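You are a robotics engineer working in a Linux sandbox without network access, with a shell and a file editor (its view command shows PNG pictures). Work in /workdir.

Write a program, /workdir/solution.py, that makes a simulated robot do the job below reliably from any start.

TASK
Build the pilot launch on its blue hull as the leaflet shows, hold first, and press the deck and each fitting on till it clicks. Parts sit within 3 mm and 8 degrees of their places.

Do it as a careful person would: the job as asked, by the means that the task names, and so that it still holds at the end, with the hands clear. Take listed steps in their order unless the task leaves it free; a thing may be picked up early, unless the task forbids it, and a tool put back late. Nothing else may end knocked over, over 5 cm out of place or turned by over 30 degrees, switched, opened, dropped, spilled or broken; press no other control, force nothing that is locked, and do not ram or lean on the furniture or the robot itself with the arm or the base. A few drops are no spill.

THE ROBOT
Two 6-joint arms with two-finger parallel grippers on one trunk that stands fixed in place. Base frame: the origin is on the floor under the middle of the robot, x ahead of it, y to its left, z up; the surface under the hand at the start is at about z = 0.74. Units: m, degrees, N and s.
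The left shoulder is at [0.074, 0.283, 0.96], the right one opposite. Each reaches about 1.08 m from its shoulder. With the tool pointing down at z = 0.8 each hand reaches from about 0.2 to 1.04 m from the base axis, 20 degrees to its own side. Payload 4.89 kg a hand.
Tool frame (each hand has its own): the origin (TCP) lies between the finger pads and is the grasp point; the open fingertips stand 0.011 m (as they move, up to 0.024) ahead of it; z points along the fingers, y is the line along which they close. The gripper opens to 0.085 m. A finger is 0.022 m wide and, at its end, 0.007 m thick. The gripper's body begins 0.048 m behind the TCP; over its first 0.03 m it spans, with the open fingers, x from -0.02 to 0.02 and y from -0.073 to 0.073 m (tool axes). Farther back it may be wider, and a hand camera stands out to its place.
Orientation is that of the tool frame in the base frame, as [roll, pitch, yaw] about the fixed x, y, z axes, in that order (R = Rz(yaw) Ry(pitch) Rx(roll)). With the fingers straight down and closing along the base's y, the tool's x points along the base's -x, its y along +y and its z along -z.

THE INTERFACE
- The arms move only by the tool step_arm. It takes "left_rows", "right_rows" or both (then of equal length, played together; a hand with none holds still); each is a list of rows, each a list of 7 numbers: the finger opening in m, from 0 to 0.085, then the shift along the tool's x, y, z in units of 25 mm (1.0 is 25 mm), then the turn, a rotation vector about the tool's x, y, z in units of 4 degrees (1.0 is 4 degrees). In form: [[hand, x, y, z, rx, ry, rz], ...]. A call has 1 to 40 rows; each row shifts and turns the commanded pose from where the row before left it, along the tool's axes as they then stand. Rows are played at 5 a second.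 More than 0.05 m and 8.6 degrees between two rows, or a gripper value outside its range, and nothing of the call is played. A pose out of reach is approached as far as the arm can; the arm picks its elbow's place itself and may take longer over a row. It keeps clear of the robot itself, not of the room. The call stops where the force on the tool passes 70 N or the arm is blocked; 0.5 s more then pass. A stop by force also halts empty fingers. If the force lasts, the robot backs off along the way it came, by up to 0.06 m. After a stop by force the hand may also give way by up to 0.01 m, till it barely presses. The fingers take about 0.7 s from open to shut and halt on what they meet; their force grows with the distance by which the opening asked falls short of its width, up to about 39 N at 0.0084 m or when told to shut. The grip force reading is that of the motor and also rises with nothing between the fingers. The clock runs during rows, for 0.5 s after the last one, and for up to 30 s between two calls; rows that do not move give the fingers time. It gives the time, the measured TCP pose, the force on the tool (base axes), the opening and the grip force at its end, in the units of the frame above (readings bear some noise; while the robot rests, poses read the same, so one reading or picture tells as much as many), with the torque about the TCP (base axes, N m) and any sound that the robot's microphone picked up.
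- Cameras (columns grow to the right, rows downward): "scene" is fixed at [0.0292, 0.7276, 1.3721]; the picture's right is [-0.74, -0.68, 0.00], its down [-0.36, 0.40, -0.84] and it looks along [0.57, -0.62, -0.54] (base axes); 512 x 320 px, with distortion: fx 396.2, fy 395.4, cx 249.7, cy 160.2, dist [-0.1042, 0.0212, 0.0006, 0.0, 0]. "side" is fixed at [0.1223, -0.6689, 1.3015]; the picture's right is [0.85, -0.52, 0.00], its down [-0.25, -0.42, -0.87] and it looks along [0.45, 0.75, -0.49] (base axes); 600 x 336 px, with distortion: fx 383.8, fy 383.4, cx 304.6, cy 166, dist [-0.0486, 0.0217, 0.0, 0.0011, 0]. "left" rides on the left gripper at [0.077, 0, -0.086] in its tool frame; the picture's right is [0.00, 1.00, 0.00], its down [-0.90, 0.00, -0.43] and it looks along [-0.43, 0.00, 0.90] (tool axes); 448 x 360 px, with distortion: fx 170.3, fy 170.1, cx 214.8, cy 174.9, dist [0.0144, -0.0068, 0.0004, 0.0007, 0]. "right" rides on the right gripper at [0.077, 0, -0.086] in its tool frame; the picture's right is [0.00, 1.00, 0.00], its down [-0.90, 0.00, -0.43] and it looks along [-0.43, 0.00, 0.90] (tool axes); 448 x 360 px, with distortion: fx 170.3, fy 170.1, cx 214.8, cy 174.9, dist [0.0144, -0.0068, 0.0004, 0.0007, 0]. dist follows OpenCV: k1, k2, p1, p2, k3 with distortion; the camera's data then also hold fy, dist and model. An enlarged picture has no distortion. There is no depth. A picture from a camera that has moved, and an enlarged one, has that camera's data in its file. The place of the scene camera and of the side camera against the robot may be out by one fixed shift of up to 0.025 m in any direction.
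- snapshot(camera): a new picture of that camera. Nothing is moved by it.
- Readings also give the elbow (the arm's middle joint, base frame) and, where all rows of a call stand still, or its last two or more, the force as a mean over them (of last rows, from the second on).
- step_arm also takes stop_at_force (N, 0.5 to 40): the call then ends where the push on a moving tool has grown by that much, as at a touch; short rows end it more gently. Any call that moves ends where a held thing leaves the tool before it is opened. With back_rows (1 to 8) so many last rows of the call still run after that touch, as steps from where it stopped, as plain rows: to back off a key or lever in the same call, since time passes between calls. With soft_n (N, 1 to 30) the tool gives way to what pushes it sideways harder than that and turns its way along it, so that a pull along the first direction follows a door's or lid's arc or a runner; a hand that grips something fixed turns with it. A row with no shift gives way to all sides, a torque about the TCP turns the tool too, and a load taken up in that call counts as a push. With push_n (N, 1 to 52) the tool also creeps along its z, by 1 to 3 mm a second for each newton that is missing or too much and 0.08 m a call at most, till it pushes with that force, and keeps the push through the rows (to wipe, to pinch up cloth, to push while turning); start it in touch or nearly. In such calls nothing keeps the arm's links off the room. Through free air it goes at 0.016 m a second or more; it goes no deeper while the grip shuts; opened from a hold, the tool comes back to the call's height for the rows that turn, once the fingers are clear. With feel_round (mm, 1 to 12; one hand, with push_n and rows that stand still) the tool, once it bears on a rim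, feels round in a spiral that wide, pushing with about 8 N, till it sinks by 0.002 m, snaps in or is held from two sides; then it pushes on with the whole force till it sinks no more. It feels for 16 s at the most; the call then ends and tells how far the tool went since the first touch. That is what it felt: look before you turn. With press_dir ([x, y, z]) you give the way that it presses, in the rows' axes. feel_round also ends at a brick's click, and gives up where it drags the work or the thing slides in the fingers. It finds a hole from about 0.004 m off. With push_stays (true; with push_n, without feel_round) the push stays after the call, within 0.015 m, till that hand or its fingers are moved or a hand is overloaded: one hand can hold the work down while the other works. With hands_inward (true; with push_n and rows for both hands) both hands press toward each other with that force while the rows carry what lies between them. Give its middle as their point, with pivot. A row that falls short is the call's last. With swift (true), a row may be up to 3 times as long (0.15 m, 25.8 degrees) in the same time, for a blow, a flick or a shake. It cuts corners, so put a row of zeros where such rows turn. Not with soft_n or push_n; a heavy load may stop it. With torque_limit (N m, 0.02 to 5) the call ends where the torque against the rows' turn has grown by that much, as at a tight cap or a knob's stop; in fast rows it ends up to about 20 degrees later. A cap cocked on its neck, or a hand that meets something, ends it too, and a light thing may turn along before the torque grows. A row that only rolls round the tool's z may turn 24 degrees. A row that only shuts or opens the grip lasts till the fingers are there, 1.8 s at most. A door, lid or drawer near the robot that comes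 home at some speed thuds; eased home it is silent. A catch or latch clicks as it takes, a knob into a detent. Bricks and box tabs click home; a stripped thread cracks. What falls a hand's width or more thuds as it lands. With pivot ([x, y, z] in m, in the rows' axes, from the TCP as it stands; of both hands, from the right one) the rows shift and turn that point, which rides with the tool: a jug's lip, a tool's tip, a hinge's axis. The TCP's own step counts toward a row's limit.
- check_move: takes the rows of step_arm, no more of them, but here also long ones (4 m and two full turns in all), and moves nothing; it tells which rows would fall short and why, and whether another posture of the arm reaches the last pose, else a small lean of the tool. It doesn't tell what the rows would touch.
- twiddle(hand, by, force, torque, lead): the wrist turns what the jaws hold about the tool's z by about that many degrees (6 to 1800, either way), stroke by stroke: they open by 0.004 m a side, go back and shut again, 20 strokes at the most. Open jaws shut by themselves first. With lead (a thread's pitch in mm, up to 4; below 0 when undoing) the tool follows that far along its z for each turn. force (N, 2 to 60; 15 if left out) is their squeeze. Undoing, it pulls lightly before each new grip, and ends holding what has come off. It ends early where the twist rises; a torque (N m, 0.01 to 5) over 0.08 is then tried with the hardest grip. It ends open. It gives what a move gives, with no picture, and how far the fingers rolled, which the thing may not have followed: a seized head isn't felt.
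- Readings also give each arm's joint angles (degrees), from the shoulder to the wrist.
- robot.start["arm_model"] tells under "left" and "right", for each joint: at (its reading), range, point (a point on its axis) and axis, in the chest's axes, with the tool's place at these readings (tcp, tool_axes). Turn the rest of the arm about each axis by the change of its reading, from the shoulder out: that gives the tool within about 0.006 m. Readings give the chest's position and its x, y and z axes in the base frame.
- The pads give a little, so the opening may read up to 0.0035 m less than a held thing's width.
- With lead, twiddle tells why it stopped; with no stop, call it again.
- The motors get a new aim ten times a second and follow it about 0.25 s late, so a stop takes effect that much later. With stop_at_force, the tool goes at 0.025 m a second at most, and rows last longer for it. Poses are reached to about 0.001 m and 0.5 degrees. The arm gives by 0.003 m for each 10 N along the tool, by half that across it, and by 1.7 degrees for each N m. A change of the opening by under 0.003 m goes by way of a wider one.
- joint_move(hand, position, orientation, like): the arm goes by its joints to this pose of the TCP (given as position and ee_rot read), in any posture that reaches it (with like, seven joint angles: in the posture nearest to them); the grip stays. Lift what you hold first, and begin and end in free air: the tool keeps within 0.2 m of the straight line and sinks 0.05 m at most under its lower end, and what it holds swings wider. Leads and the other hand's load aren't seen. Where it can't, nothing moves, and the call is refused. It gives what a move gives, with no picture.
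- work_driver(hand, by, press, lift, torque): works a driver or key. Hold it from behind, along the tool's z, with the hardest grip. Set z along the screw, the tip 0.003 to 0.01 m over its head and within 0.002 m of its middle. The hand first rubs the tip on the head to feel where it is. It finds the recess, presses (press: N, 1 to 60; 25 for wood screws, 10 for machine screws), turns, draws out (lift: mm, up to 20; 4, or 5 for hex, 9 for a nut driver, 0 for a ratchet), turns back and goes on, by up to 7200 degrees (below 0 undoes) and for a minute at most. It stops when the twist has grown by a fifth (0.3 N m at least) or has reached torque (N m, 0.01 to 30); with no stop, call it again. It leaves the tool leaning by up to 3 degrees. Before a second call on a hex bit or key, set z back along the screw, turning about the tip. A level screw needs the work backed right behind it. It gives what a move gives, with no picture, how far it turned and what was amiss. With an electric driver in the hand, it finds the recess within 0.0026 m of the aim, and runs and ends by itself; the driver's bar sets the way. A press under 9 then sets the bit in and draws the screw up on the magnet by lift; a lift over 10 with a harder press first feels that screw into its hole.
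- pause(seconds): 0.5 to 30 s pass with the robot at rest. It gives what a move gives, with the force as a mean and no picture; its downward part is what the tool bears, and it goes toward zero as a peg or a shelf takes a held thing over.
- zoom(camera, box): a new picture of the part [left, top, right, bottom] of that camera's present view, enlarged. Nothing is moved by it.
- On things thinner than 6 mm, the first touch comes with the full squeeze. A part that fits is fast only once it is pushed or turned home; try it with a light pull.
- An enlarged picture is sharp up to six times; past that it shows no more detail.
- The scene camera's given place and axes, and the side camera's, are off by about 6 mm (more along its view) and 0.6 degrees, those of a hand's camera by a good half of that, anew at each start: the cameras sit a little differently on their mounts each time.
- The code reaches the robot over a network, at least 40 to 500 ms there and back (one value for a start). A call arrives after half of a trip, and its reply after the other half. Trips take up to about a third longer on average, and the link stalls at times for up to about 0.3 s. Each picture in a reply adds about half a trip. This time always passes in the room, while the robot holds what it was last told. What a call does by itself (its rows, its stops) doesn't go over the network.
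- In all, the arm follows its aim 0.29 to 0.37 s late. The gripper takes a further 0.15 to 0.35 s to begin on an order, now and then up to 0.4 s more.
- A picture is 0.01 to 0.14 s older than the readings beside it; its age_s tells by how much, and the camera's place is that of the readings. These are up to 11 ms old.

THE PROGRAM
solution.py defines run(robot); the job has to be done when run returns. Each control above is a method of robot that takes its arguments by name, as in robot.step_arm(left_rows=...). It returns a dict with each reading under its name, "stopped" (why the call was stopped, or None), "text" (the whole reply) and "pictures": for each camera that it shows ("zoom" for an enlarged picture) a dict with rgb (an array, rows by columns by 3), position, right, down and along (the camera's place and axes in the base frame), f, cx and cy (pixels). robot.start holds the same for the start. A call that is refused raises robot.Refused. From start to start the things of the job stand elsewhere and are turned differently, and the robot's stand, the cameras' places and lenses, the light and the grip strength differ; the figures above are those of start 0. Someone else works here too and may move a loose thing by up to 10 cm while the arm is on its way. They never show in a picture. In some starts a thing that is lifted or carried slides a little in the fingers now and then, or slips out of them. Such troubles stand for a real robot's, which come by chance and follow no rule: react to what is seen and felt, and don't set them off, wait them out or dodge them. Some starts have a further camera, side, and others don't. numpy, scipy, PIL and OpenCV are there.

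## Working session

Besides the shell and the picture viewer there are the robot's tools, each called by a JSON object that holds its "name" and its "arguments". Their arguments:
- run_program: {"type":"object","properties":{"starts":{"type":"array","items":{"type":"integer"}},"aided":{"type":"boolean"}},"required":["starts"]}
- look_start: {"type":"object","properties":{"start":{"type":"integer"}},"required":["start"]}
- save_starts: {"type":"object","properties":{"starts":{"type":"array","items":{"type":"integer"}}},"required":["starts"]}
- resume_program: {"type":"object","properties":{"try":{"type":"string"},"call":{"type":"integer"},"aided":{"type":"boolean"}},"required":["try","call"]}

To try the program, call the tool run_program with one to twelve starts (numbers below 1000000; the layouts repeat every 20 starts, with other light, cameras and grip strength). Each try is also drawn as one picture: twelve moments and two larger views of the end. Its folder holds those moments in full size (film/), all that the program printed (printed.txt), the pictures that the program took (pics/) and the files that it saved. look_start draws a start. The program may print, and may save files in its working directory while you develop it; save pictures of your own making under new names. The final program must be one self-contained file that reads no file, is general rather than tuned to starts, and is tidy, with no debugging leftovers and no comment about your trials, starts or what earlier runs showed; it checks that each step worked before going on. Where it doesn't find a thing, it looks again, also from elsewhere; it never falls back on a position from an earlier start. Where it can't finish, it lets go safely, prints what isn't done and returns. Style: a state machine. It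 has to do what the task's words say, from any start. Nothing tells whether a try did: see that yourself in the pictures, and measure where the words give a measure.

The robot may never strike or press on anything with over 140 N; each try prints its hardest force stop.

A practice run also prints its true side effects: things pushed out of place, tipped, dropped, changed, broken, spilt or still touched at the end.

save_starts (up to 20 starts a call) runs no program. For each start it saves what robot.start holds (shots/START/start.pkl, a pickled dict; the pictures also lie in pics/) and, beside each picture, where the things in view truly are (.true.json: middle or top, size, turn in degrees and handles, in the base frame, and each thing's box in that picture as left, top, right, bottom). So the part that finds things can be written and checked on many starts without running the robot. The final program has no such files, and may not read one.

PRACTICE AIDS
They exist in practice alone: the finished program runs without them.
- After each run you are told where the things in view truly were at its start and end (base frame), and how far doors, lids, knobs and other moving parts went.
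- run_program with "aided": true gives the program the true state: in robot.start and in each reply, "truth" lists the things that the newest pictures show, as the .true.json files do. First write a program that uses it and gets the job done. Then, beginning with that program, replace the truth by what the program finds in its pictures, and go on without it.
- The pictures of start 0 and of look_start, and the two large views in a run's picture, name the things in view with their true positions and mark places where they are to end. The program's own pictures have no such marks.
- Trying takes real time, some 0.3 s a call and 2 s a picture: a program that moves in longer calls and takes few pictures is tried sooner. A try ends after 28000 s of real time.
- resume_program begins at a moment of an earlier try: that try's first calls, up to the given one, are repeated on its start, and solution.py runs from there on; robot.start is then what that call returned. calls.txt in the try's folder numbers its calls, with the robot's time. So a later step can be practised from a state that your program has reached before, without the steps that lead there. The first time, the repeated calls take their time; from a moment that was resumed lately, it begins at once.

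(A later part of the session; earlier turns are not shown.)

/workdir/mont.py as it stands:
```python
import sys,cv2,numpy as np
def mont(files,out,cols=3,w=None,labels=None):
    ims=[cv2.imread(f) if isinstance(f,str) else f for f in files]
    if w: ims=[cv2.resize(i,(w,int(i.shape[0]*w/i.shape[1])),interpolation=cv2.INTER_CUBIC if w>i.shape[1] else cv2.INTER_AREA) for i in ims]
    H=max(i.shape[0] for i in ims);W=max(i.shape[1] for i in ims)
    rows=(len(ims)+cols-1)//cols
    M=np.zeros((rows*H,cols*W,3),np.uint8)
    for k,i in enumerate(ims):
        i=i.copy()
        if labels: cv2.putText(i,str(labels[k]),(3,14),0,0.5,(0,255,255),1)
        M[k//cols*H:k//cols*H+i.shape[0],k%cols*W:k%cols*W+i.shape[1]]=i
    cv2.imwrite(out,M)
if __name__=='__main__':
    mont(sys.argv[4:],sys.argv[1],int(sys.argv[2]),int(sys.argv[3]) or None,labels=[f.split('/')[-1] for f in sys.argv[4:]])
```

View /workdir/pics/a.png

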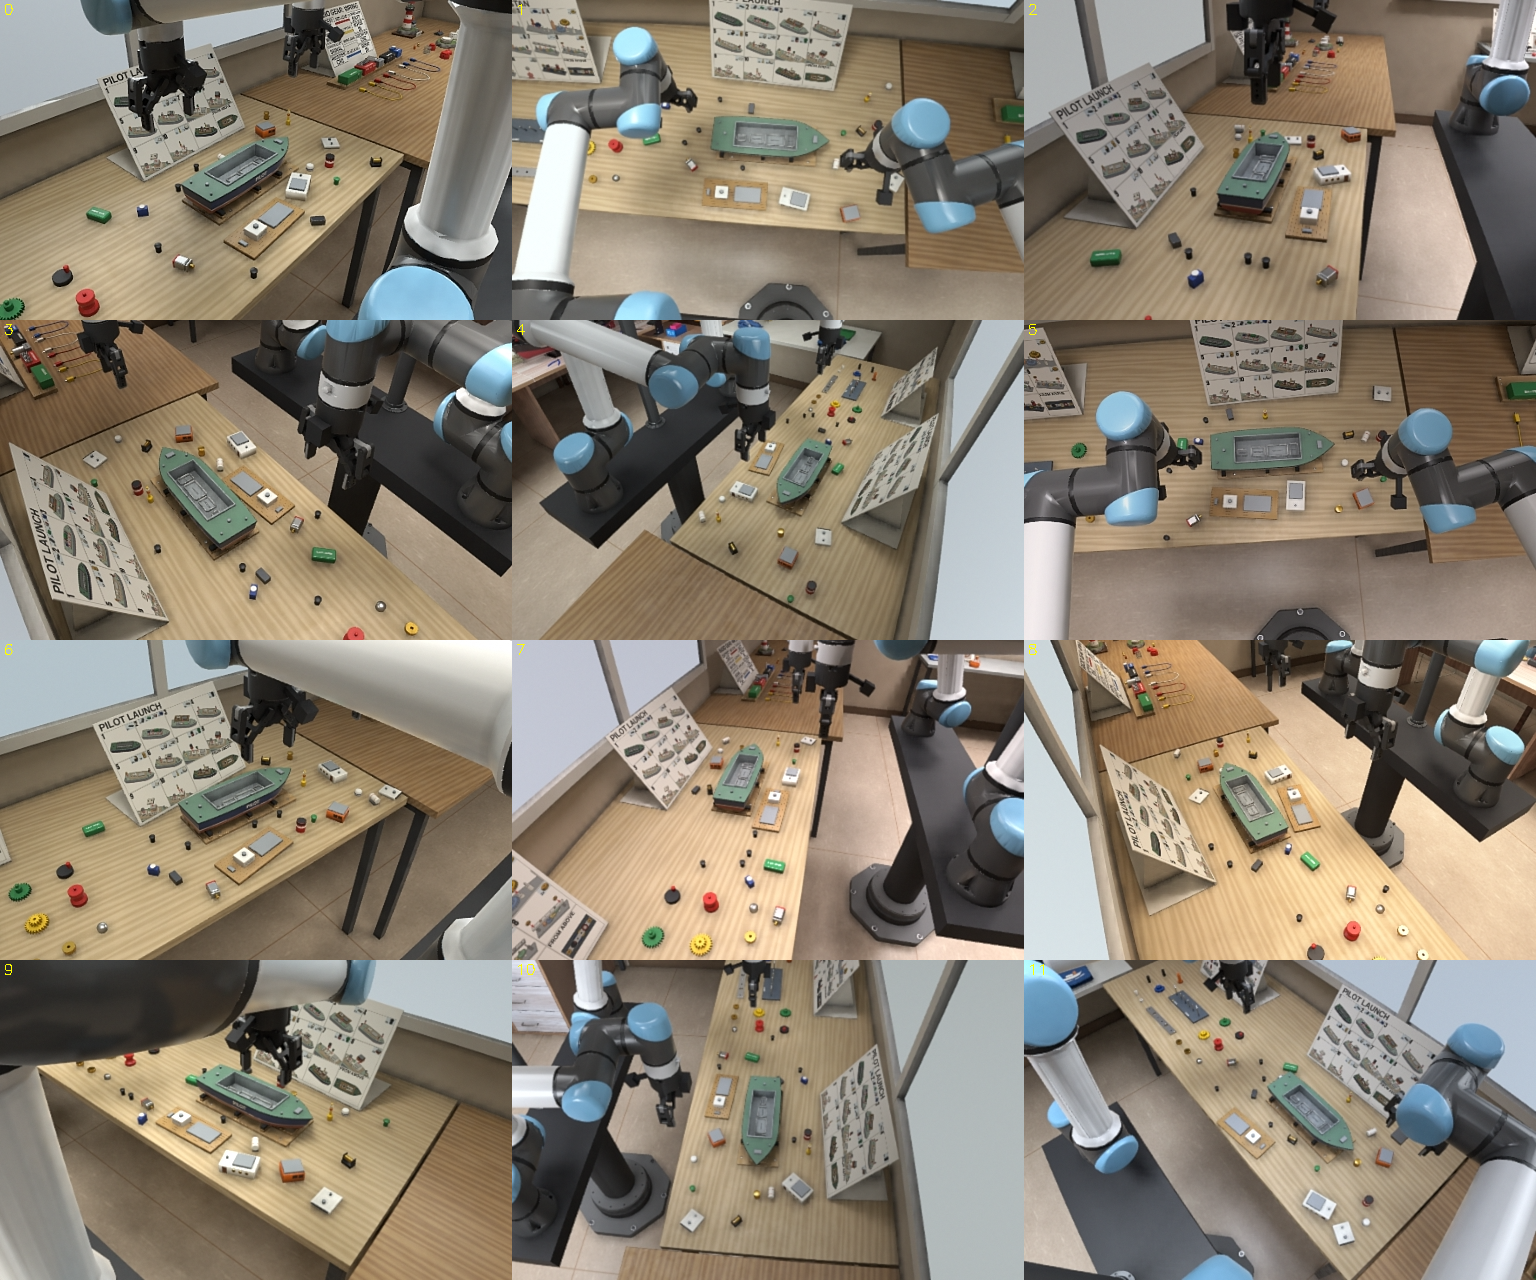

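```bash
cd /workdir; cat > base.py <<'E'
import numpy as np, cv2, pickle, time
from scipy.spatial.transform import Rotation as Rot

def down(yaw=0.0, pitch=0.0):
    """tool down; yaw about base z; pitch>0 leans the fingers toward +x (before yaw)"""
    R0=np.array([[-1.,0,0],[0,1,0],[0,0,-1]])
    return Rot.from_euler('z',yaw,degrees=True).as_matrix()@Rot.from_euler('y',-pitch,degrees=True).as_matrix()@R0

class Bot:
    def __init__(s,robot):
        s.r=robot; s.last=robot.start
        s.gap={'left':0.085,'right':0.085}
        s.n=0
    def pose(s,h):
        return np.array(s.last[h+'_position']),Rot.from_euler('xyz',s.last[h+'_ee_rot'],degrees=True).as_matrix()
    def rows(s,p0,R0,p1,R1,g,step=0.04,turn=8):
        rv=Rot.from_matrix(R0.T@R1).as_rotvec(degrees=True)
        n=max(1,int(np.ceil(max(np.linalg.norm(p1-p0)/step,np.linalg.norm(rv)/turn))))
        out=[];R=R0
        for i in range(n):
            d=R.T@(p1-p0)/n
            out.append([g,*(d/0.025),*(rv/n/4)])
            R=R@Rot.from_rotvec(rv/n,degrees=True).as_matrix()
        return [[float(x) for x in r] for r in out]
    def go(s,h,p,R=None,g=None,step=0.04,**kw):
        p0,R0=s.pose(h)
        if R is None:R=R0
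        if g is not None: s.gap[h]=g
        rows=s.rows(p0,R0,np.array(p,float),R,s.gap[h],step)
        for i in range(0,len(rows),40):
            s.last=s.r.step_arm(**{h+'_rows':rows[i:i+40]},**kw)
            if s.last['stopped']: print('stopped',s.last['stopped']);break
        return s.last
    def save(s,name,pic):
        cv2.imwrite(name+'.png',pic['rgb'][:,:,::-1])
        pickle.dump(pic,open(name+'.pkl','wb'))
E
cat > body.py <<'E'
def run(robot):
    b=Bot(robot)
    for k in robot.start:
        if k not in('pictures','text','arm_model'): print(k,robot.start[k])
    t=time.time()
    r=b.go('right',[0.66,0.0,1.05],down(0,25))
    print(time.time()-t, r['text'], list(r), list(r['pictures']))
    r=b.go('left',[0.55,0.45,1.05])
    r=b.go('right',[0.70,0.13,1.03],down(0,25))
    print(r['text'])
    t=time.time()
    r=robot.snapshot(camera='right'); b.save('leaf',r['pictures']['right'])
    print(time.time()-t,r['text'],list(r))
    t=time.time()
    r=robot.zoom(camera='right',box=[100,50,350,250]); b.save('leafz',r['pictures']['zoom'])
    print(time.time()-t,r['text'],list(r),{k:v for k,v in r['pictures']['zoom'].items() if k!='rgb'},r['pictures']['zoom']['rgb'].shape)
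    r=robot.zoom(camera='right',box=[180,120,255,180]); b.save('leafz2',r['pictures']['zoom'])
    print(r['text'],list(r),{k:v for k,v in r['pictures']['zoom'].items() if k!='rgb'},r['pictures']['zoom']['rgb'].shape)
    r=robot.zoom(camera='right',box=[0,0,448,360]); b.save('leafz3',r['pictures']['zoom'])
    print(r['text'],list(r),{k:v for k,v in r['pictures']['zoom'].items() if k!='rgb'},r['pictures']['zoom']['rgb'].shape)
E
cat base.py body.py > solution.py
```

```text
(no output)
```

{"name": "run_program", "arguments": {"starts": [0], "aided": true}}

```text
start 0: the program ran to its end; ended at 5 s after 7 calls; force stops 0; side effects: none; picture: runs/003_start0/film.png
truly, at the start (base frame, m): steering servo middle [0.71, 0.348, 0.753], turned 55.0 degrees; launch motor middle [0.505, 0.391, 0.75], turned 17.0 degrees; launch battery middle [0.779, 0.429, 0.75], turned 20.0 degrees; trim weight middle [0.374, 0.089, 0.748], turned -43.0 degrees; main deck middle [0.457, 0.182, 0.758], turned -87.0 degrees; deck bollard middle [0.758, 0.128, 0.75], turned 122.0 degrees; deck bollard middle [0.382, 0.314, 0.75], turned -32.0 degrees; deck bollard middle [0.722, 0.226, 0.75], turned 5.0 degrees; deck bollard middle [0.583, 0.399, 0.75], turned -102.0 degrees; towing post middle [0.818, -0.26, 0.753], turned -165.0 degrees; anchor winch middle [0.386, -0.239, 0.753], turned -45.0 degrees; launch cabin middle [0.486, 0.013, 0.756], turned 116.0 degrees; life raft middle [0.727, 0.051, 0.753], turned -96.0 degrees; mushroom vent middle [0.425, -0.081, 0.75], turned -154.0 degrees; smoke stack middle [0.488, -0.145, 0.757], turned -118.0 degrees; wheelhouse middle [0.75, -0.17, 0.756], turned -105.0 degrees
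truly, at the end (base frame, m): steering servo middle [0.71, 0.348, 0.753], turned 55.0 degrees; launch motor middle [0.505, 0.391, 0.75], turned 17.0 degrees; launch battery middle [0.779, 0.429, 0.75], turned 20.0 degrees; trim weight middle [0.374, 0.089, 0.748], turned -43.0 degrees; main deck middle [0.457, 0.182, 0.758], turned -87.0 degrees; deck bollard middle [0.758, 0.128, 0.75], turned 122.0 degrees; deck bollard middle [0.382, 0.314, 0.75], turned -32.0 degrees; deck bollard middle [0.722, 0.226, 0.75], turned 5.0 degrees; deck bollard middle [0.583, 0.399, 0.75], turned -102.0 degrees; towing post middle [0.818, -0.26, 0.753], turned -165.0 degrees; anchor winch middle [0.386, -0.239, 0.753], turned -45.0 degrees; launch cabin middle [0.486, 0.013, 0.756], turned 116.0 degrees; life raft middle [0.727, 0.051, 0.753], turned -96.0 degrees; mushroom vent middle [0.425, -0.081, 0.75], turned -154.0 degrees; smoke stack middle [0.488, -0.145, 0.757], turned -118.0 degrees; wheelhouse middle [0.75, -0.17, 0.756], turned -105.0 degrees
[-0.0001, 1.0, -0.0001], [0.0, 0.0001, 1.0]] ['stopped', 'text', 'time_s', 'left_position', 'left_ee_rot', 'left_contact_force', 'left_moment', 'left_finger_gap', 'left_grasp_force', 'left_joint angles', 'left_elbow', 'right_position', 'right_ee_rot', 'right_contact_force', 'right_moment', 'right_finger_gap', 'right_grasp_force', 'right_joint angles', 'right_elbow', "right joints allow a turn about the tool's z of", 'chest position', 'chest axes', 'truth', 'pictures'] []
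time_s: 4.5
left_position: [0.5494, 0.4509, 1.0502]
left_ee_rot: [-180.0, 0.0, -180.0]
left_contact_force: [0.0, -0.5, 0.0]
left_moment: [0.0, -0.03, 0.01]
left_finger_gap: 0.0851
left_grasp_force: 0.0
left_joint angles: [-19.5, -1.3, 0.0, 105.0, 103.7, 90.0, -19.4]
left_elbow: [0.0544, 0.41, 1.3838]
right_position: [0.6998, 0.1298, 1.029]
right_ee_rot: [-179.9, 24.8, 179.9]
right_contact_force: [0.1, 0.0, 0.2]
right_moment: [0.0, -0.01, -0.01]
right_finger_gap: 0.085
right_grasp_force: 0.1
right_joint angles: [35.6, 40.9, 0.0, 59.1, 120.5, 104.3, 33.1]
right_elbow: [0.2852, -0.2495, 1.2807]
right joints allow a turn about the tool's z of: [140.0, -200.0]
chest position: [-0.0, -0.0001, 0.9602]
chest axes: [[1.0, 0.0001, 0.0], [-0.0001, 1.0, 0.0], [0.0, 0.0, 1.0]]
0.9906136989593506 taken ['stopped', 'text', 'taken', 'truth', 'pictures']
0.7928206920623779 1.80 times; it has an f, cx and cy of its own ['stopped', 'text', '1.80 times; it has an f, cx and cy of its own', 'truth', 'pictures'] {'position': array([0.5937, 0.1305, 1.0752]), 'right': array([ 3.4e-03,  1.0e+00, -1.0e-04]), 'down': array([ 0.6363, -0.0021,  0.7714]), 'along': array([ 0.7714, -0.0027, -0.6363]), 'f': 306.1, 'cx': 206.1, 'cy': 223.6, 'age_s': 0.08} (358, 448, 3)
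5.97 times; it has an f, cx and cy of its own ['stopped', 'text', '5.97 times; it has an f, cx and cy of its own', 'truth', 'pictures'] {'position': array([0.5937, 0.1303, 1.075 ]), 'right': array([3.4e-03, 1.0e+00, 3.0e-04]), 'down': array([ 0.6359, -0.0024,  0.7717]), 'along': array([ 0.7717, -0.0025, -0.6359]), 'f': 1017.5, 'cx': 207.9, 'cy': 327.8, 'age_s': 0.094} (358, 448, 3)
0.98 times; it has an f, cx and cy of its own ['stopped', 'text', '0.98 times; it has an f, cx and cy of its own', 'truth', 'pictures'] {'position': array([0.5937, 0.1303, 1.0749]), 'right': array([3.5e-03, 1.0e+00, 5.0e-04]), 'down': array([ 0.6358, -0.0026,  0.7719]), 'along': array([ 0.7719, -0.0025, -0.6358]), 'f': 166.2, 'cx': 215.5, 'cy': 174.1, 'age_s': 0.074} (358, 448, 3)
```

```bash
cd /workdir; ls -R runs/003_start0 | head -50; cat runs/003_start0/calls.txt; head -c 3000 runs/003_start0/printed.txt; cd runs/003_start0; python3 ../../mont.py ../../pics/a.png 2 0 leaf.png leafz.png leafz2.png leafz3.png
```

```text
runs/003_start0:
calls.txt
film
film.png
leaf.pkl
leaf.png
leafz.pkl
leafz.png
leafz2.pkl
leafz2.png
leafz3.pkl
leafz3.png
pics
printed.txt
solution.py

runs/003_start0/film:
00_0s.png
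01_0s.png
02_0s.png
03_0s.png
04_0s.png
05_0s.png
06_5s.png
07_5s.png
08_5s.png
09_5s.png
10_5s.png
11_5s.png

runs/003_start0/pics:
000_left.json
000_left.png
000_right.json
000_right.png
000_scene.json
000_scene.png
000_side.json
000_side.png
004_right.json
004_right.png
005_zoom.json
005_zoom.png
006_zoom.json
006_zoom.png
007_zoom.json
007_zoom.png
1 1.6 s step_arm
2 2.9 s step_arm
3 4.5 s step_arm
4 4.6 s snapshot
5 4.7 s zoom
6 4.8 s zoom
7 4.8 s zoom
stopped None
time_s 0.0
left_position [0.5705, 0.3381, 1.0489]
left_ee_rot [-180.0, 0.0, -180.0]
left_contact_force [0.6, 0.1, 0.1]
left_moment [-0.01, 0.03, 0.01]
left_finger_gap 0.0851
left_grasp_force 0.0
left_joint angles [-5.9, 2.5, 0.0, 101.3, 103.8, 90.0, -5.9]
left_elbow [0.0784, 0.4136, 1.3851]
right_position [0.5558, -0.0738, 1.0398]
right_ee_rot [-180.0, 0.0, -180.0]
right_contact_force [-0.3, 0.2, -0.4]
right_moment [-0.03, -0.01, 0.03]
right_finger_gap 0.085
right_grasp_force 0.0
right_joint angles [22.1, 14.7, 0.0, 88.5, 103.2, 90.0, 22.1]
right_elbow [0.1593, -0.3723, 1.3713]
chest position [-0.0, -0.0001, 0.9602]
chest axes [[1.0, 0.0, 0.0], [0.0, 1.0, 0.0], [0.0, 0.0, 1.0]]
truth [{'name': 'steering servo', 'centre': [0.71, 0.348, 0.753], 'size': [0.026, 0.014, 0.027], 'yaw': 55.0, 'tilt': 0, 'foot_top_z': [0.74, 0.767]}, {'name': 'launch motor', 'centre': [0.505, 0.391, 0.75], 'size': [0.045, 0.024, 0.02], 'yaw': 17.0, 'tilt': 0, 'foot_top_z': [0.74, 0.76]}, {'name': 'launch battery', 'centre': [0.779, 0.429, 0.75], 'size': [0.056, 0.03, 0.02], 'yaw': 20.0, 'tilt': 0, 'foot_top_z': [0.74, 0.76]}, {'name': 'trim weight', 'centre': [0.374, 0.089, 0.748], 'size': [0.018, 0.034, 0.016], 'yaw': -43.0, 'tilt': 0, 'foot_top_z': [0.74, 0.756]}, {'name': 'main deck', 'centre': [0.457, 0.182, 0.758], 'size': [0.202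, 0.088, 0.037], 'yaw': -87.0, 'tilt': 0, 'foot_top_z': [0.74, 0.777]}, {'name': 'deck bollard', 'centre': [0.758, 0.128, 0.75], 'size': [0.016, 0.016, 0.02], 'yaw': 122.0, 'tilt': 0, 'foot_top_z': [0.74, 0.76]}, {'name': 'deck bollard', 'centre': [0.382, 0.314, 0.75], 'size': [0.016, 0.016, 0.02], 'yaw': -32.0, 'tilt': 0, 'foot_top_z': [0.74, 0.76]}, {'name': 'deck bollard', 'centre': [0.722, 0.226, 0.75], 'size': [0.016, 0.016, 0.02], 'yaw': 5.0, 'tilt': 0, 'foot_top_z': [0.74, 0.76]}, {'name': 'deck bollard', 'centre': [0.583, 0.399, 0.75], 'size': [0.016, 0.016, 0.02], 'yaw': -102.0, 'tilt': 0, 'foot_top_z': [0.74, 0.76]}, {'name': 'towing post', 'centre': [0.818, -0.26, 0.753], 'size': [0.02, 0.02, 0.026], 'yaw': -165.0, 'tilt': 0, 'foot_top_z': [0.74, 0.766]}, {'name': 'anchor winch', 'centre': [0.386, -0.239, 0.753], 'size': [0.02, 0.03, 0.026], 'yaw': -45.0, 'tilt': 0, 'foot_top_z': [0.74, 0.766]}, {'name': 'launch cabin', 'centre': [0.486, 0.013, 0.756], 'size': [0.088, 0.054, 0.033], 'yaw': 116.0, 'tilt': 0, 'foot_top_z': [0.74, 0.773]}, {'name': 'life raft', 'centre': [0.727, 0.051, 0.753], 'size': [0.018, 0.032, 0.026], 'yaw': -96.0, 'tilt': 0, 'foot_top_z': [0.74, 0.766]}, {'name': 'mushroom vent', 'centre': [0.425, -0.081, 0.75], 'size': [0.018, 0.018, 0.021], 'yaw': -154.0, 'tilt': 0, 'foot_top_z': [0.74, 0.761]}, {'name': 'smoke stack', 'centre': [0.488, -0.145, 0.757], 'size': [0.026, 0.026, 0.034], 'yaw': -118.0, 'tilt': 0, 'foot_top_z': [0.74, 0.774]}, {'name': 'wheelhouse', 'centre': [0.75, -0.17, 0.756], 'size': [0.052, 0.046, 0.033], 'yaw': -105.0, 'tilt': 0, 'foot_top_z': [0.74, 0.773]}]
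0.9186587333679199
```

View /workdir/runs/003_start0/film.png

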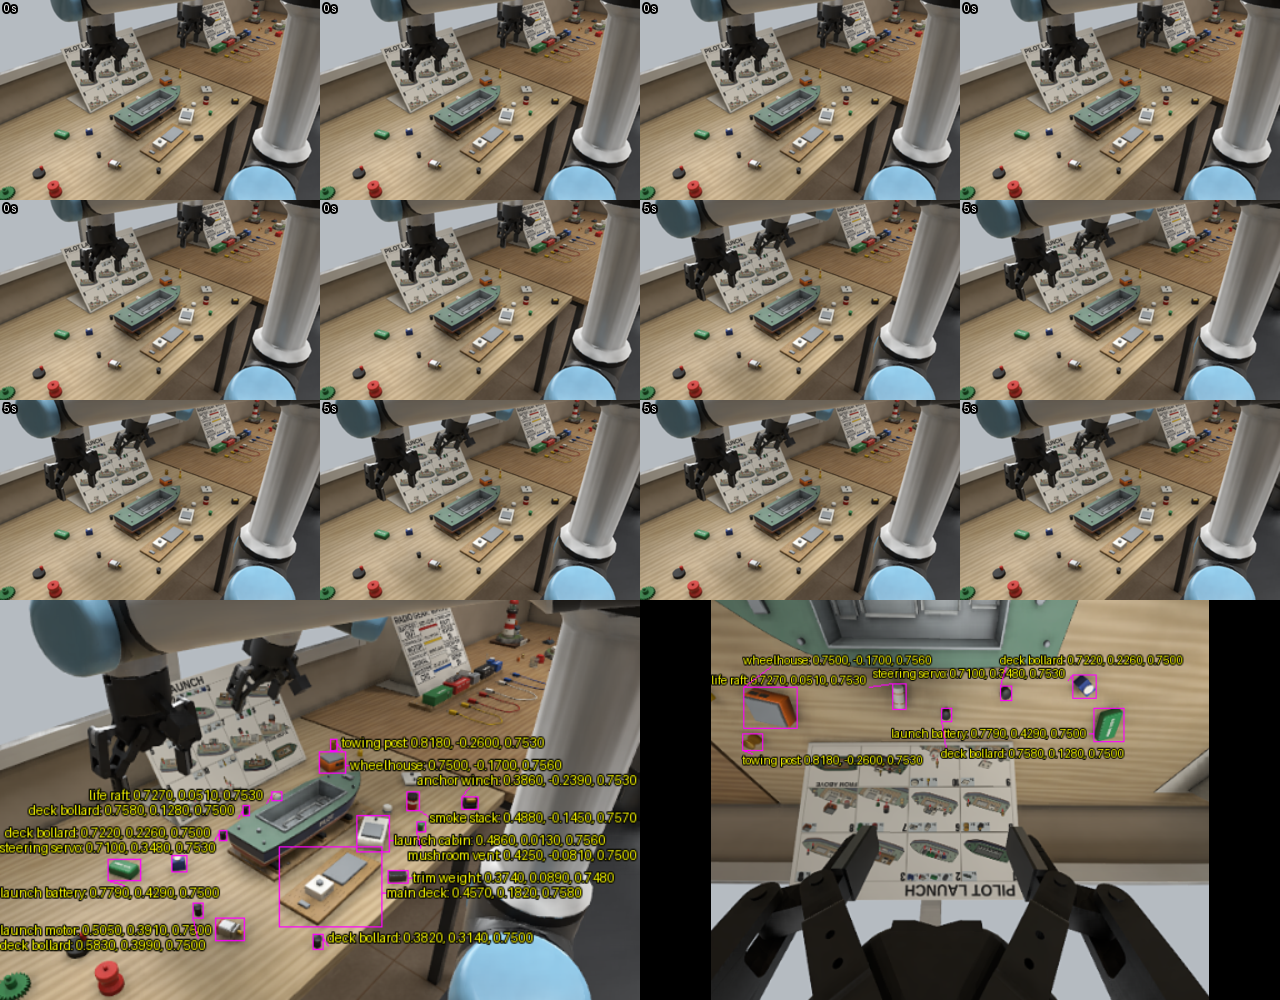

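View /workdir/pics/a.png

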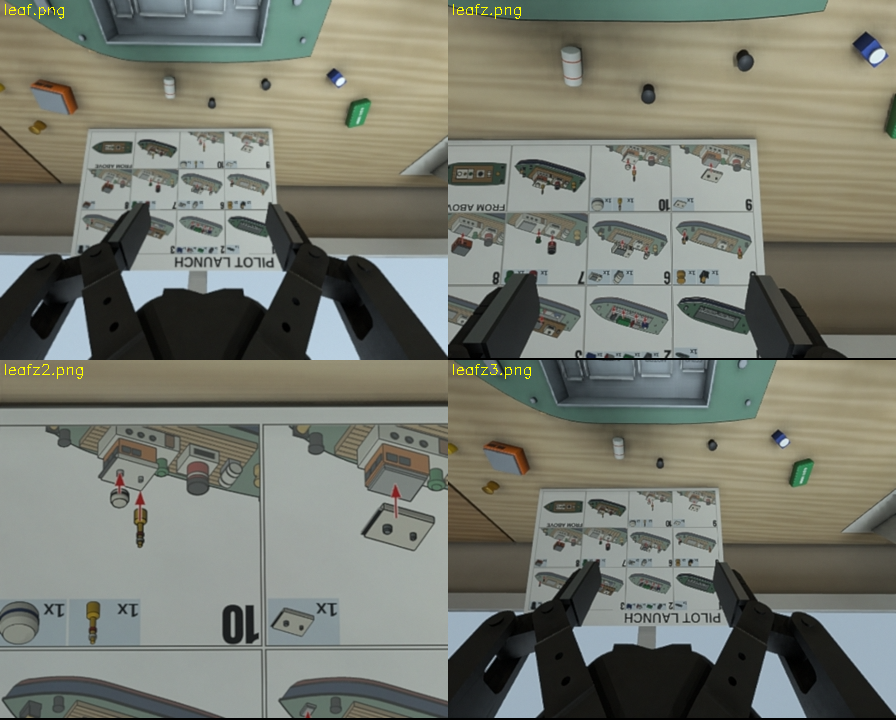

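```bash
cd /workdir; cat >> base.py <<'E'
    def zoom_at(s,h,P,name,zf=6.0,cam=None):
        c=cam or s.cam
        d=np.array(P)-c['position']
        z=d@c['along'];u=c['cx']+c['f']*(d@c['right'])/z;v=c['cy']+c['f']*(d@c['down'])/z
        w,hh=448/zf/2,360/zf/2
        u=np.clip(u,w,448-w);v=np.clip(v,hh,360-hh)
        r=s.r.zoom(camera=h,box=[int(u-w),int(v-hh),int(u+w),int(v+hh)])
        s.save(name,r['pictures']['zoom']);return r['pictures']['zoom']
    def snap(s,h,name):
        r=s.r.snapshot(camera=h);s.cam=r['pictures'][h];s.save(name,s.cam);return s.cam
E
cat > body.py <<'E'
def run(robot):
    b=Bot(robot)
    r=b.go('left',[0.55,0.55,1.05])
    r=b.go('right',[0.775,0.09,1.06],down(0,48))
    b.snap('right','leaf')
    k=0
    for v in range(0,240,50):
        for u in range(70,380,65):
            r=robot.zoom(camera='right',box=[u,v,u+75,v+60]); b.save('L%02d'%k,r['pictures']['zoom']);k+=1
    # hull from above, camera vertical
    for i,y in enumerate([0.2,0.09,-0.03]):
        R=down(0,-25.5); p=np.array([0.61,y,1.0])-R@np.array([0.077,0,-0.086])
        b.go('right',p,R)
        b.snap('right','hull%d'%i)
        r=robot.zoom(camera='right',box=[215-75,175-60,215+75,175+60]); b.save('hullz%d'%i,r['pictures']['zoom'])
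E
cat base.py body.py > solution.py
```

```text
(no output)
```

{"name": "run_program", "arguments": {"starts": [0]}}

```text
start 0: the program ran to its end; ended at 12 s after 37 calls; force stops 0; side effects: none; picture: runs/004_start0/film.png
truly, at the start (base frame, m): steering servo middle [0.71, 0.348, 0.753], turned 55.0 degrees; launch motor middle [0.505, 0.391, 0.75], turned 17.0 degrees; launch battery middle [0.779, 0.429, 0.75], turned 20.0 degrees; trim weight middle [0.374, 0.089, 0.748], turned -43.0 degrees; main deck middle [0.457, 0.182, 0.758], turned -87.0 degrees; deck bollard middle [0.758, 0.128, 0.75], turned 122.0 degrees; deck bollard middle [0.382, 0.314, 0.75], turned -32.0 degrees; deck bollard middle [0.722, 0.226, 0.75], turned 5.0 degrees; deck bollard middle [0.583, 0.399, 0.75], turned -102.0 degrees; towing post middle [0.818, -0.26, 0.753], turned -165.0 degrees; anchor winch middle [0.386, -0.239, 0.753], turned -45.0 degrees; launch cabin middle [0.486, 0.013, 0.756], turned 116.0 degrees; life raft middle [0.727, 0.051, 0.753], turned -96.0 degrees; mushroom vent middle [0.425, -0.081, 0.75], turned -154.0 degrees; smoke stack middle [0.488, -0.145, 0.757], turned -118.0 degrees; wheelhouse middle [0.75, -0.17, 0.756], turned -105.0 degrees
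truly, at the end (base frame, m): steering servo middle [0.71, 0.348, 0.753], turned 55.0 degrees; launch motor middle [0.505, 0.391, 0.75], turned 17.0 degrees; launch battery middle [0.779, 0.429, 0.75], turned 20.0 degrees; trim weight middle [0.374, 0.089, 0.748], turned -43.0 degrees; main deck middle [0.457, 0.182, 0.758], turned -87.0 degrees; deck bollard middle [0.758, 0.128, 0.75], turned 122.0 degrees; deck bollard middle [0.382, 0.314, 0.75], turned -32.0 degrees; deck bollard middle [0.722, 0.226, 0.75], turned 5.0 degrees; deck bollard middle [0.583, 0.399, 0.75], turned -102.0 degrees; towing post middle [0.818, -0.26, 0.753], turned -165.0 degrees; anchor winch middle [0.386, -0.239, 0.753], turned -45.0 degrees; launch cabin middle [0.486, 0.013, 0.756], turned 116.0 degrees; life raft middle [0.727, 0.051, 0.753], turned -96.0 degrees; mushroom vent middle [0.425, -0.081, 0.75], turned -154.0 degrees; smoke stack middle [0.488, -0.145, 0.757], turned -118.0 degrees; wheelhouse middle [0.75, -0.17, 0.756], turned -105.0 degrees
```

```bash
cd /workdir; cat > rect.py <<'E'
import pickle,glob,numpy as np,cv2
def proj(c,P):
    d=P-c['position']
    z=d@c['along'];x=d@c['right']/z;y=d@c['down']/z
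    if 'dist' in c:
        k1,k2,p1,p2,k3=c['dist'];r2=x*x+y*y;s=1+k1*r2+k2*r2*r2+k3*r2**3
        x,y=x*s+2*p1*x*y+p2*(r2+2*x*x),y*s+p1*(r2+2*y*y)+2*p2*x*y
    return c['cx']+c['f']*x,c['cy']+c.get('fy',c['f'])*y
def stitch(files,P):
    out=np.zeros(P.shape[:2]+(3,),np.float32);W=np.zeros(P.shape[:2],np.float32)
    for f in files:
        c=pickle.load(open(f,'rb'));u,v=proj(c,P)
        h,w=c['rgb'].shape[:2]
        wt=np.clip(np.minimum(np.minimum(u,w-1-u),np.minimum(v,h-1-v)),0,None)**3
        im=cv2.remap(c['rgb'],u.astype(np.float32),v.astype(np.float32),cv2.INTER_CUBIC)
        out+=im*wt[...,None];W+=wt
    return (out/np.maximum(W,1e-6)[...,None]).astype(np.uint8)[:,:,::-1]
E
python3 - <<'E'
from rect import *
c=pickle.load(open('runs/004_start0/leaf.pkl','rb'))
# virtual camera, looking 55 deg from down
a=np.radians(52);al=np.array([np.sin(a),0,-np.cos(a)]);up=np.array([np.cos(a),0,np.sin(a)])
u,v=np.meshgrid(np.arange(2000)-1000,np.arange(1500)-750)
P=c['position']+al+u[...,None]/1200*np.array([0,-1,0])-v[...,None]/1200*up
im=stitch(sorted(glob.glob('runs/004_start0/L*.pkl')),P)
cv2.imwrite('pics/leaf.png',im)
E
cd runs/004_start0; python3 ../../mont.py ../../pics/a.png 3 0 hull0.png hull1.png hull2.png hullz0.png hullz1.png hullz2.png
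```

```text
(no output)
```

View /workdir/pics/leaf.png

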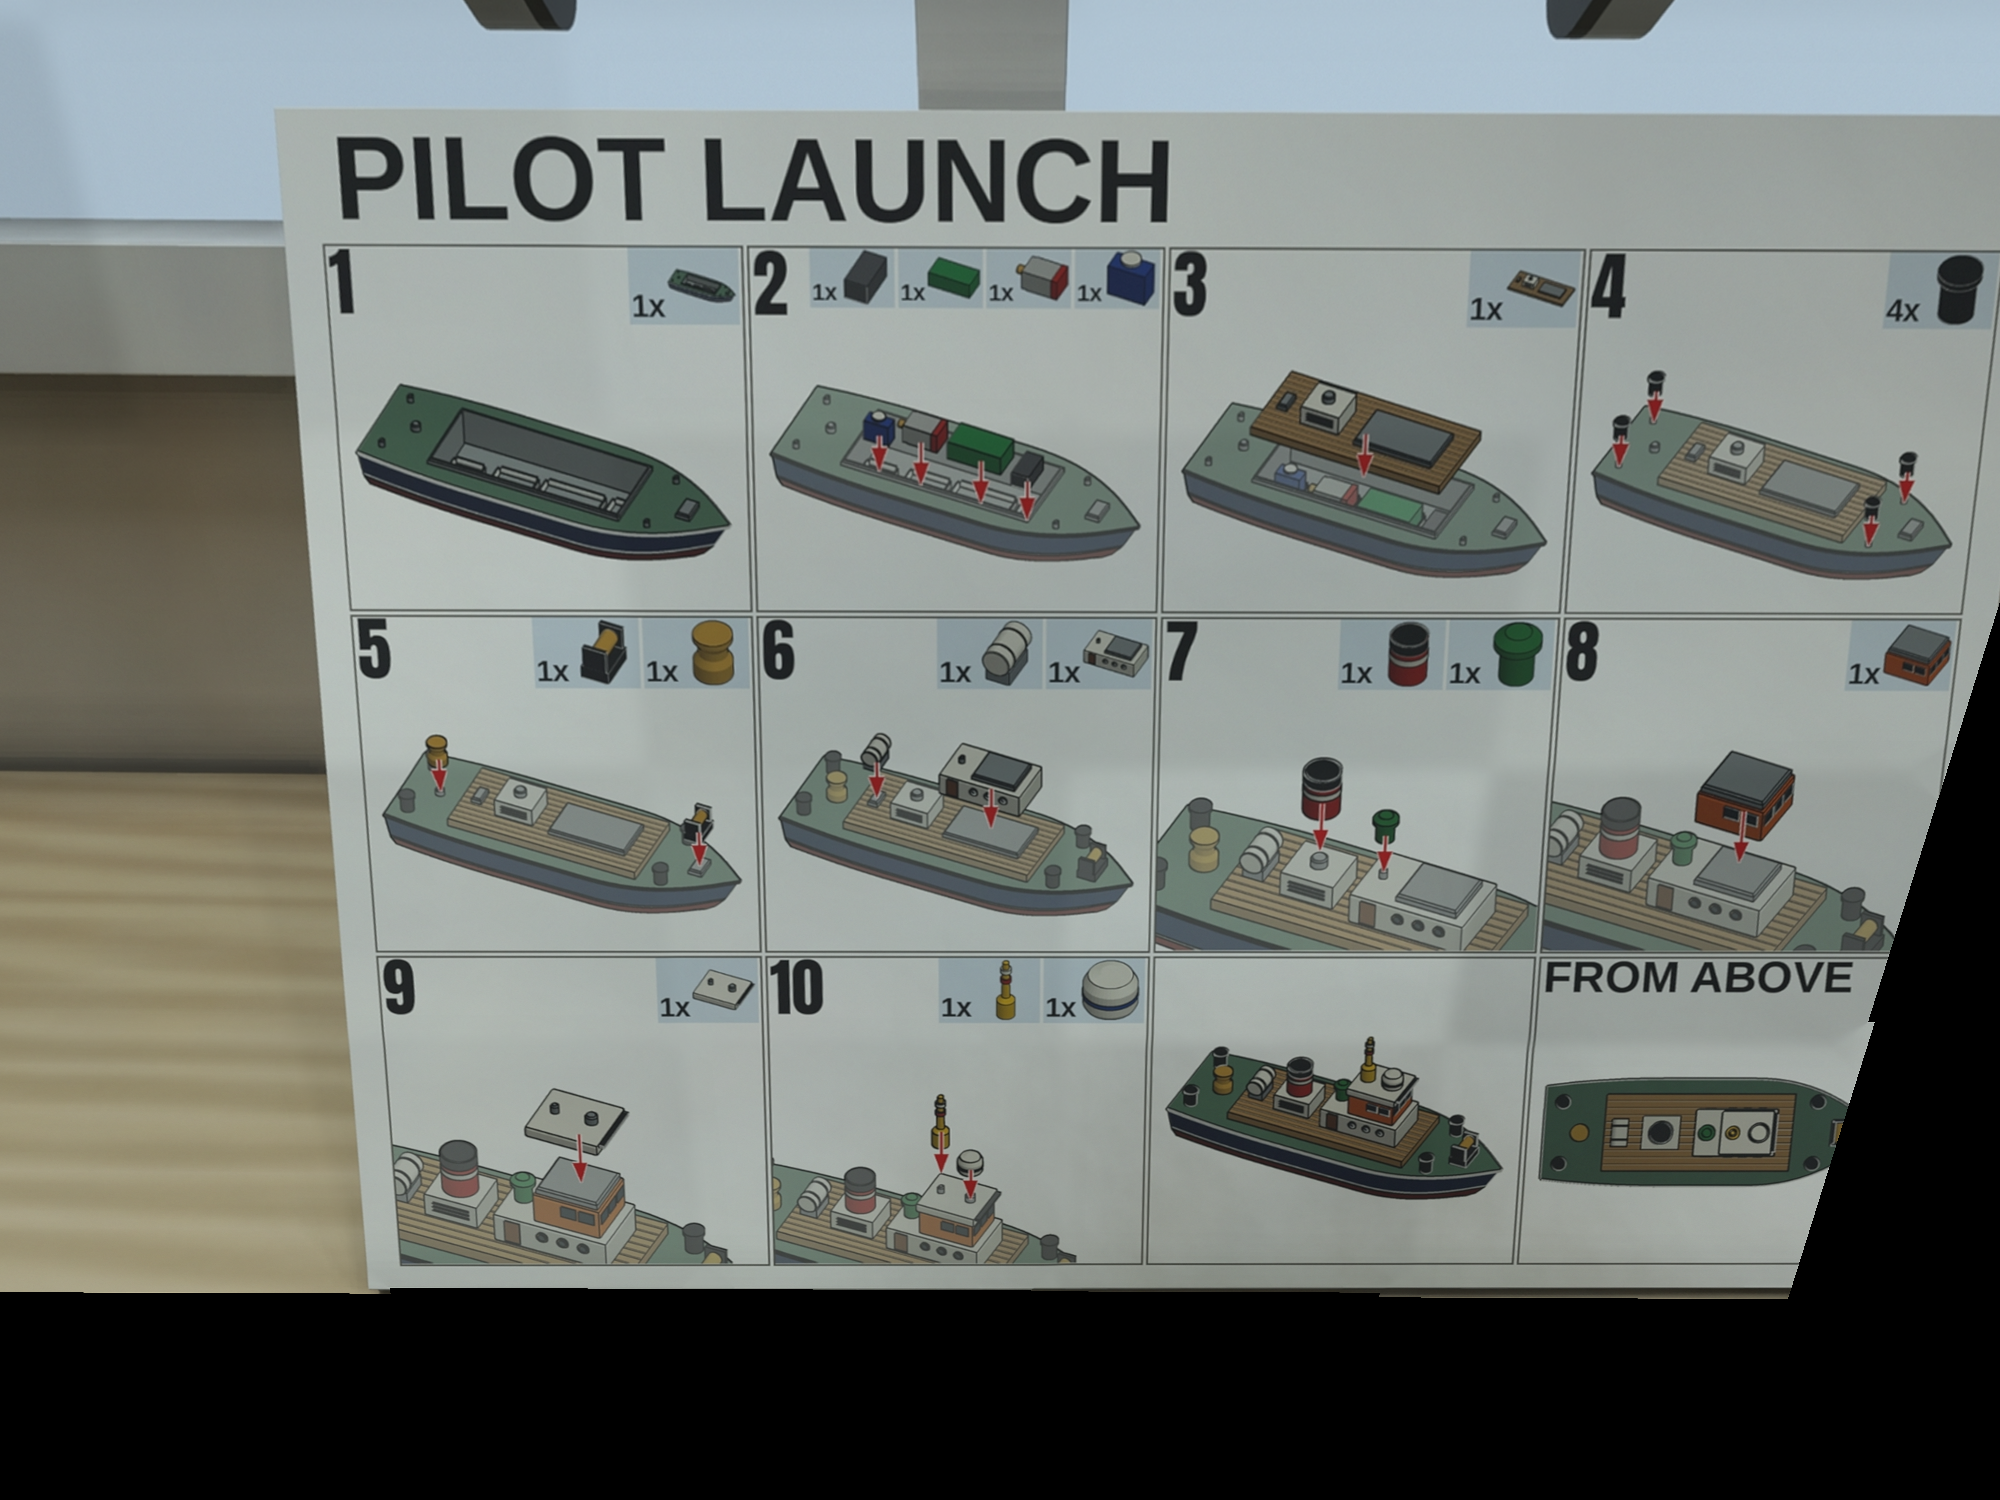

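View /workdir/pics/a.png

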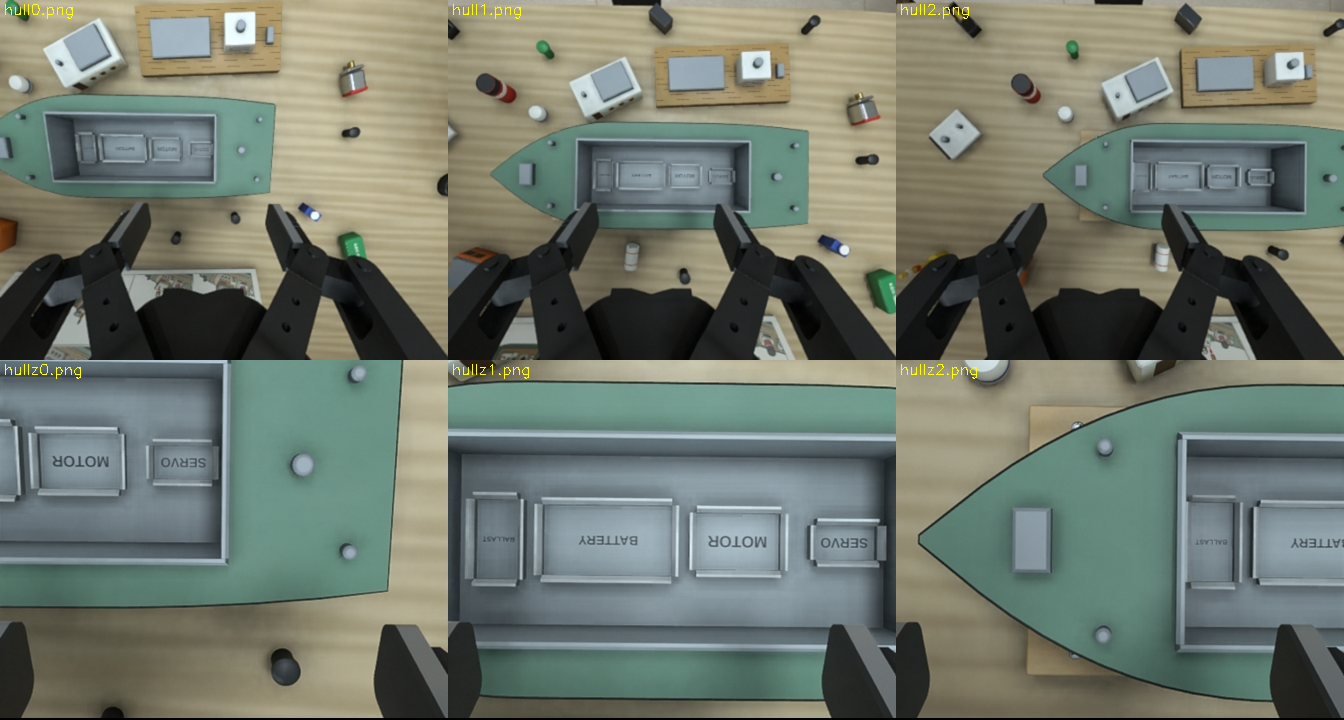

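```bash
cd /workdir; python3 - <<'E'
import json,glob,pickle,collections,numpy as np
S=collections.defaultdict(set)
for s in range(20):
    for f in glob.glob(f'/workdir/shots/{s}/pics/*.true.json'):
        for t in json.load(open(f))['things']:
            S[t['name']].add((tuple(t['size']),t['tilt'],tuple(t.keys())[6:]))
for k in S: print(k,{x[:2] for x in S[k]})
for n in ['hull0','hullz0','hull1','hullz1','hull2','hullz2','leaf','L00','L05','L20']:
    c=pickle.load(open(f'runs/004_start0/{n}.pkl','rb'));print(n,c['position'],c['right'],c['along'],c['age_s'])
from rect import *
def back(c,u,v,z):
    d=c['along']+c['right']*(u-c['cx'])/c['f']+c['down']*(v-c['cy'])/c['f']
    return c['position']+d*(z-c['position'][2])/d[2]
c=pickle.load(open('shots/0/start.pkl','rb'))['pictures']['right']
print(back(c,130,127,.748),back(c,204,117,.75),back(c,135,203,.75))
im=cv2.imread('pics/leaf.png')
cv2.imwrite('pics/a.png',np.vstack([cv2.resize(im[240:610,740:1180],None,fx=2.5,fy=2.5,interpolation=cv2.INTER_CUBIC),cv2.resize(im[1020:1220,1440:1880],None,fx=2.5,fy=2.5,interpolation=cv2.INTER_CUBIC)]))
E
```

```text
steering servo {((0.026, 0.014, 0.027), 0)}
launch motor {((0.045, 0.024, 0.02), 0)}
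launch battery {((0.056, 0.03, 0.02), 0)}
trim weight {((0.018, 0.034, 0.016), 0)}
main deck {((0.202, 0.088, 0.037), 0)}
deck bollard {((0.016, 0.016, 0.02), 0)}
towing post {((0.02, 0.02, 0.026), 0)}
anchor winch {((0.02, 0.03, 0.026), 0)}
launch cabin {((0.088, 0.054, 0.033), 0)}
life raft {((0.018, 0.032, 0.026), 0)}
mushroom vent {((0.018, 0.018, 0.021), 0)}
smoke stack {((0.026, 0.026, 0.034), 0)}
wheelhouse {((0.052, 0.046, 0.033), 0)}
hull0 [0.6077 0.1849 1.0138] [-6.0e-04  1.0e+00  4.1e-03] [ 0.165   0.0041 -0.9863] 0.073
hullz0 [0.6077 0.1848 1.0139] [-6.0e-04  1.0e+00  4.1e-03] [ 0.165   0.0041 -0.9863] 0.087
hull1 [0.6105 0.0899 1.0007] [-0.0023  1.     -0.0042] [-7.0e-04 -4.2e-03 -1.0e+00] 0.076
hullz1 [0.6105 0.09   1.0007] [-0.0024  1.     -0.0047] [-8.0e-04 -4.7e-03 -1.0e+00] 0.089
hull2 [ 0.6091 -0.0294  0.9995] [-2.2e-03  1.0e+00  7.0e-04] [ 3.8e-03  8.0e-04 -1.0e+00] 0.081
hullz2 [ 0.6092 -0.0293  0.9996] [-2.2e-03  1.0e+00  1.0e-04] [ 3.9e-03  2.0e-04 -1.0e+00] 0.095
leaf [0.6608 0.0905 1.0608] [ 5.1e-03  1.0e+00 -6.0e-04] [ 0.9575 -0.005  -0.2882] 0.095
L00 [0.6607 0.0904 1.0608] [ 4.7e-03  1.0e+00 -1.0e-04] [ 0.9581 -0.0046 -0.2867] 0.075
L05 [0.6608 0.0902 1.0606] [ 0.0038  1.     -0.    ] [ 0.9586 -0.0037 -0.2848] 0.087
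L20 [0.6608 0.0902 1.0606] [3.8e-03 1.0e+00 1.0e-04] [ 0.9586 -0.0036 -0.2847] 0.088
[ 0.54417336 -0.2577386   0.748     ] [ 0.52337728 -0.09651487  0.75      ] [ 0.74105518 -0.28594878  0.75      ]
```

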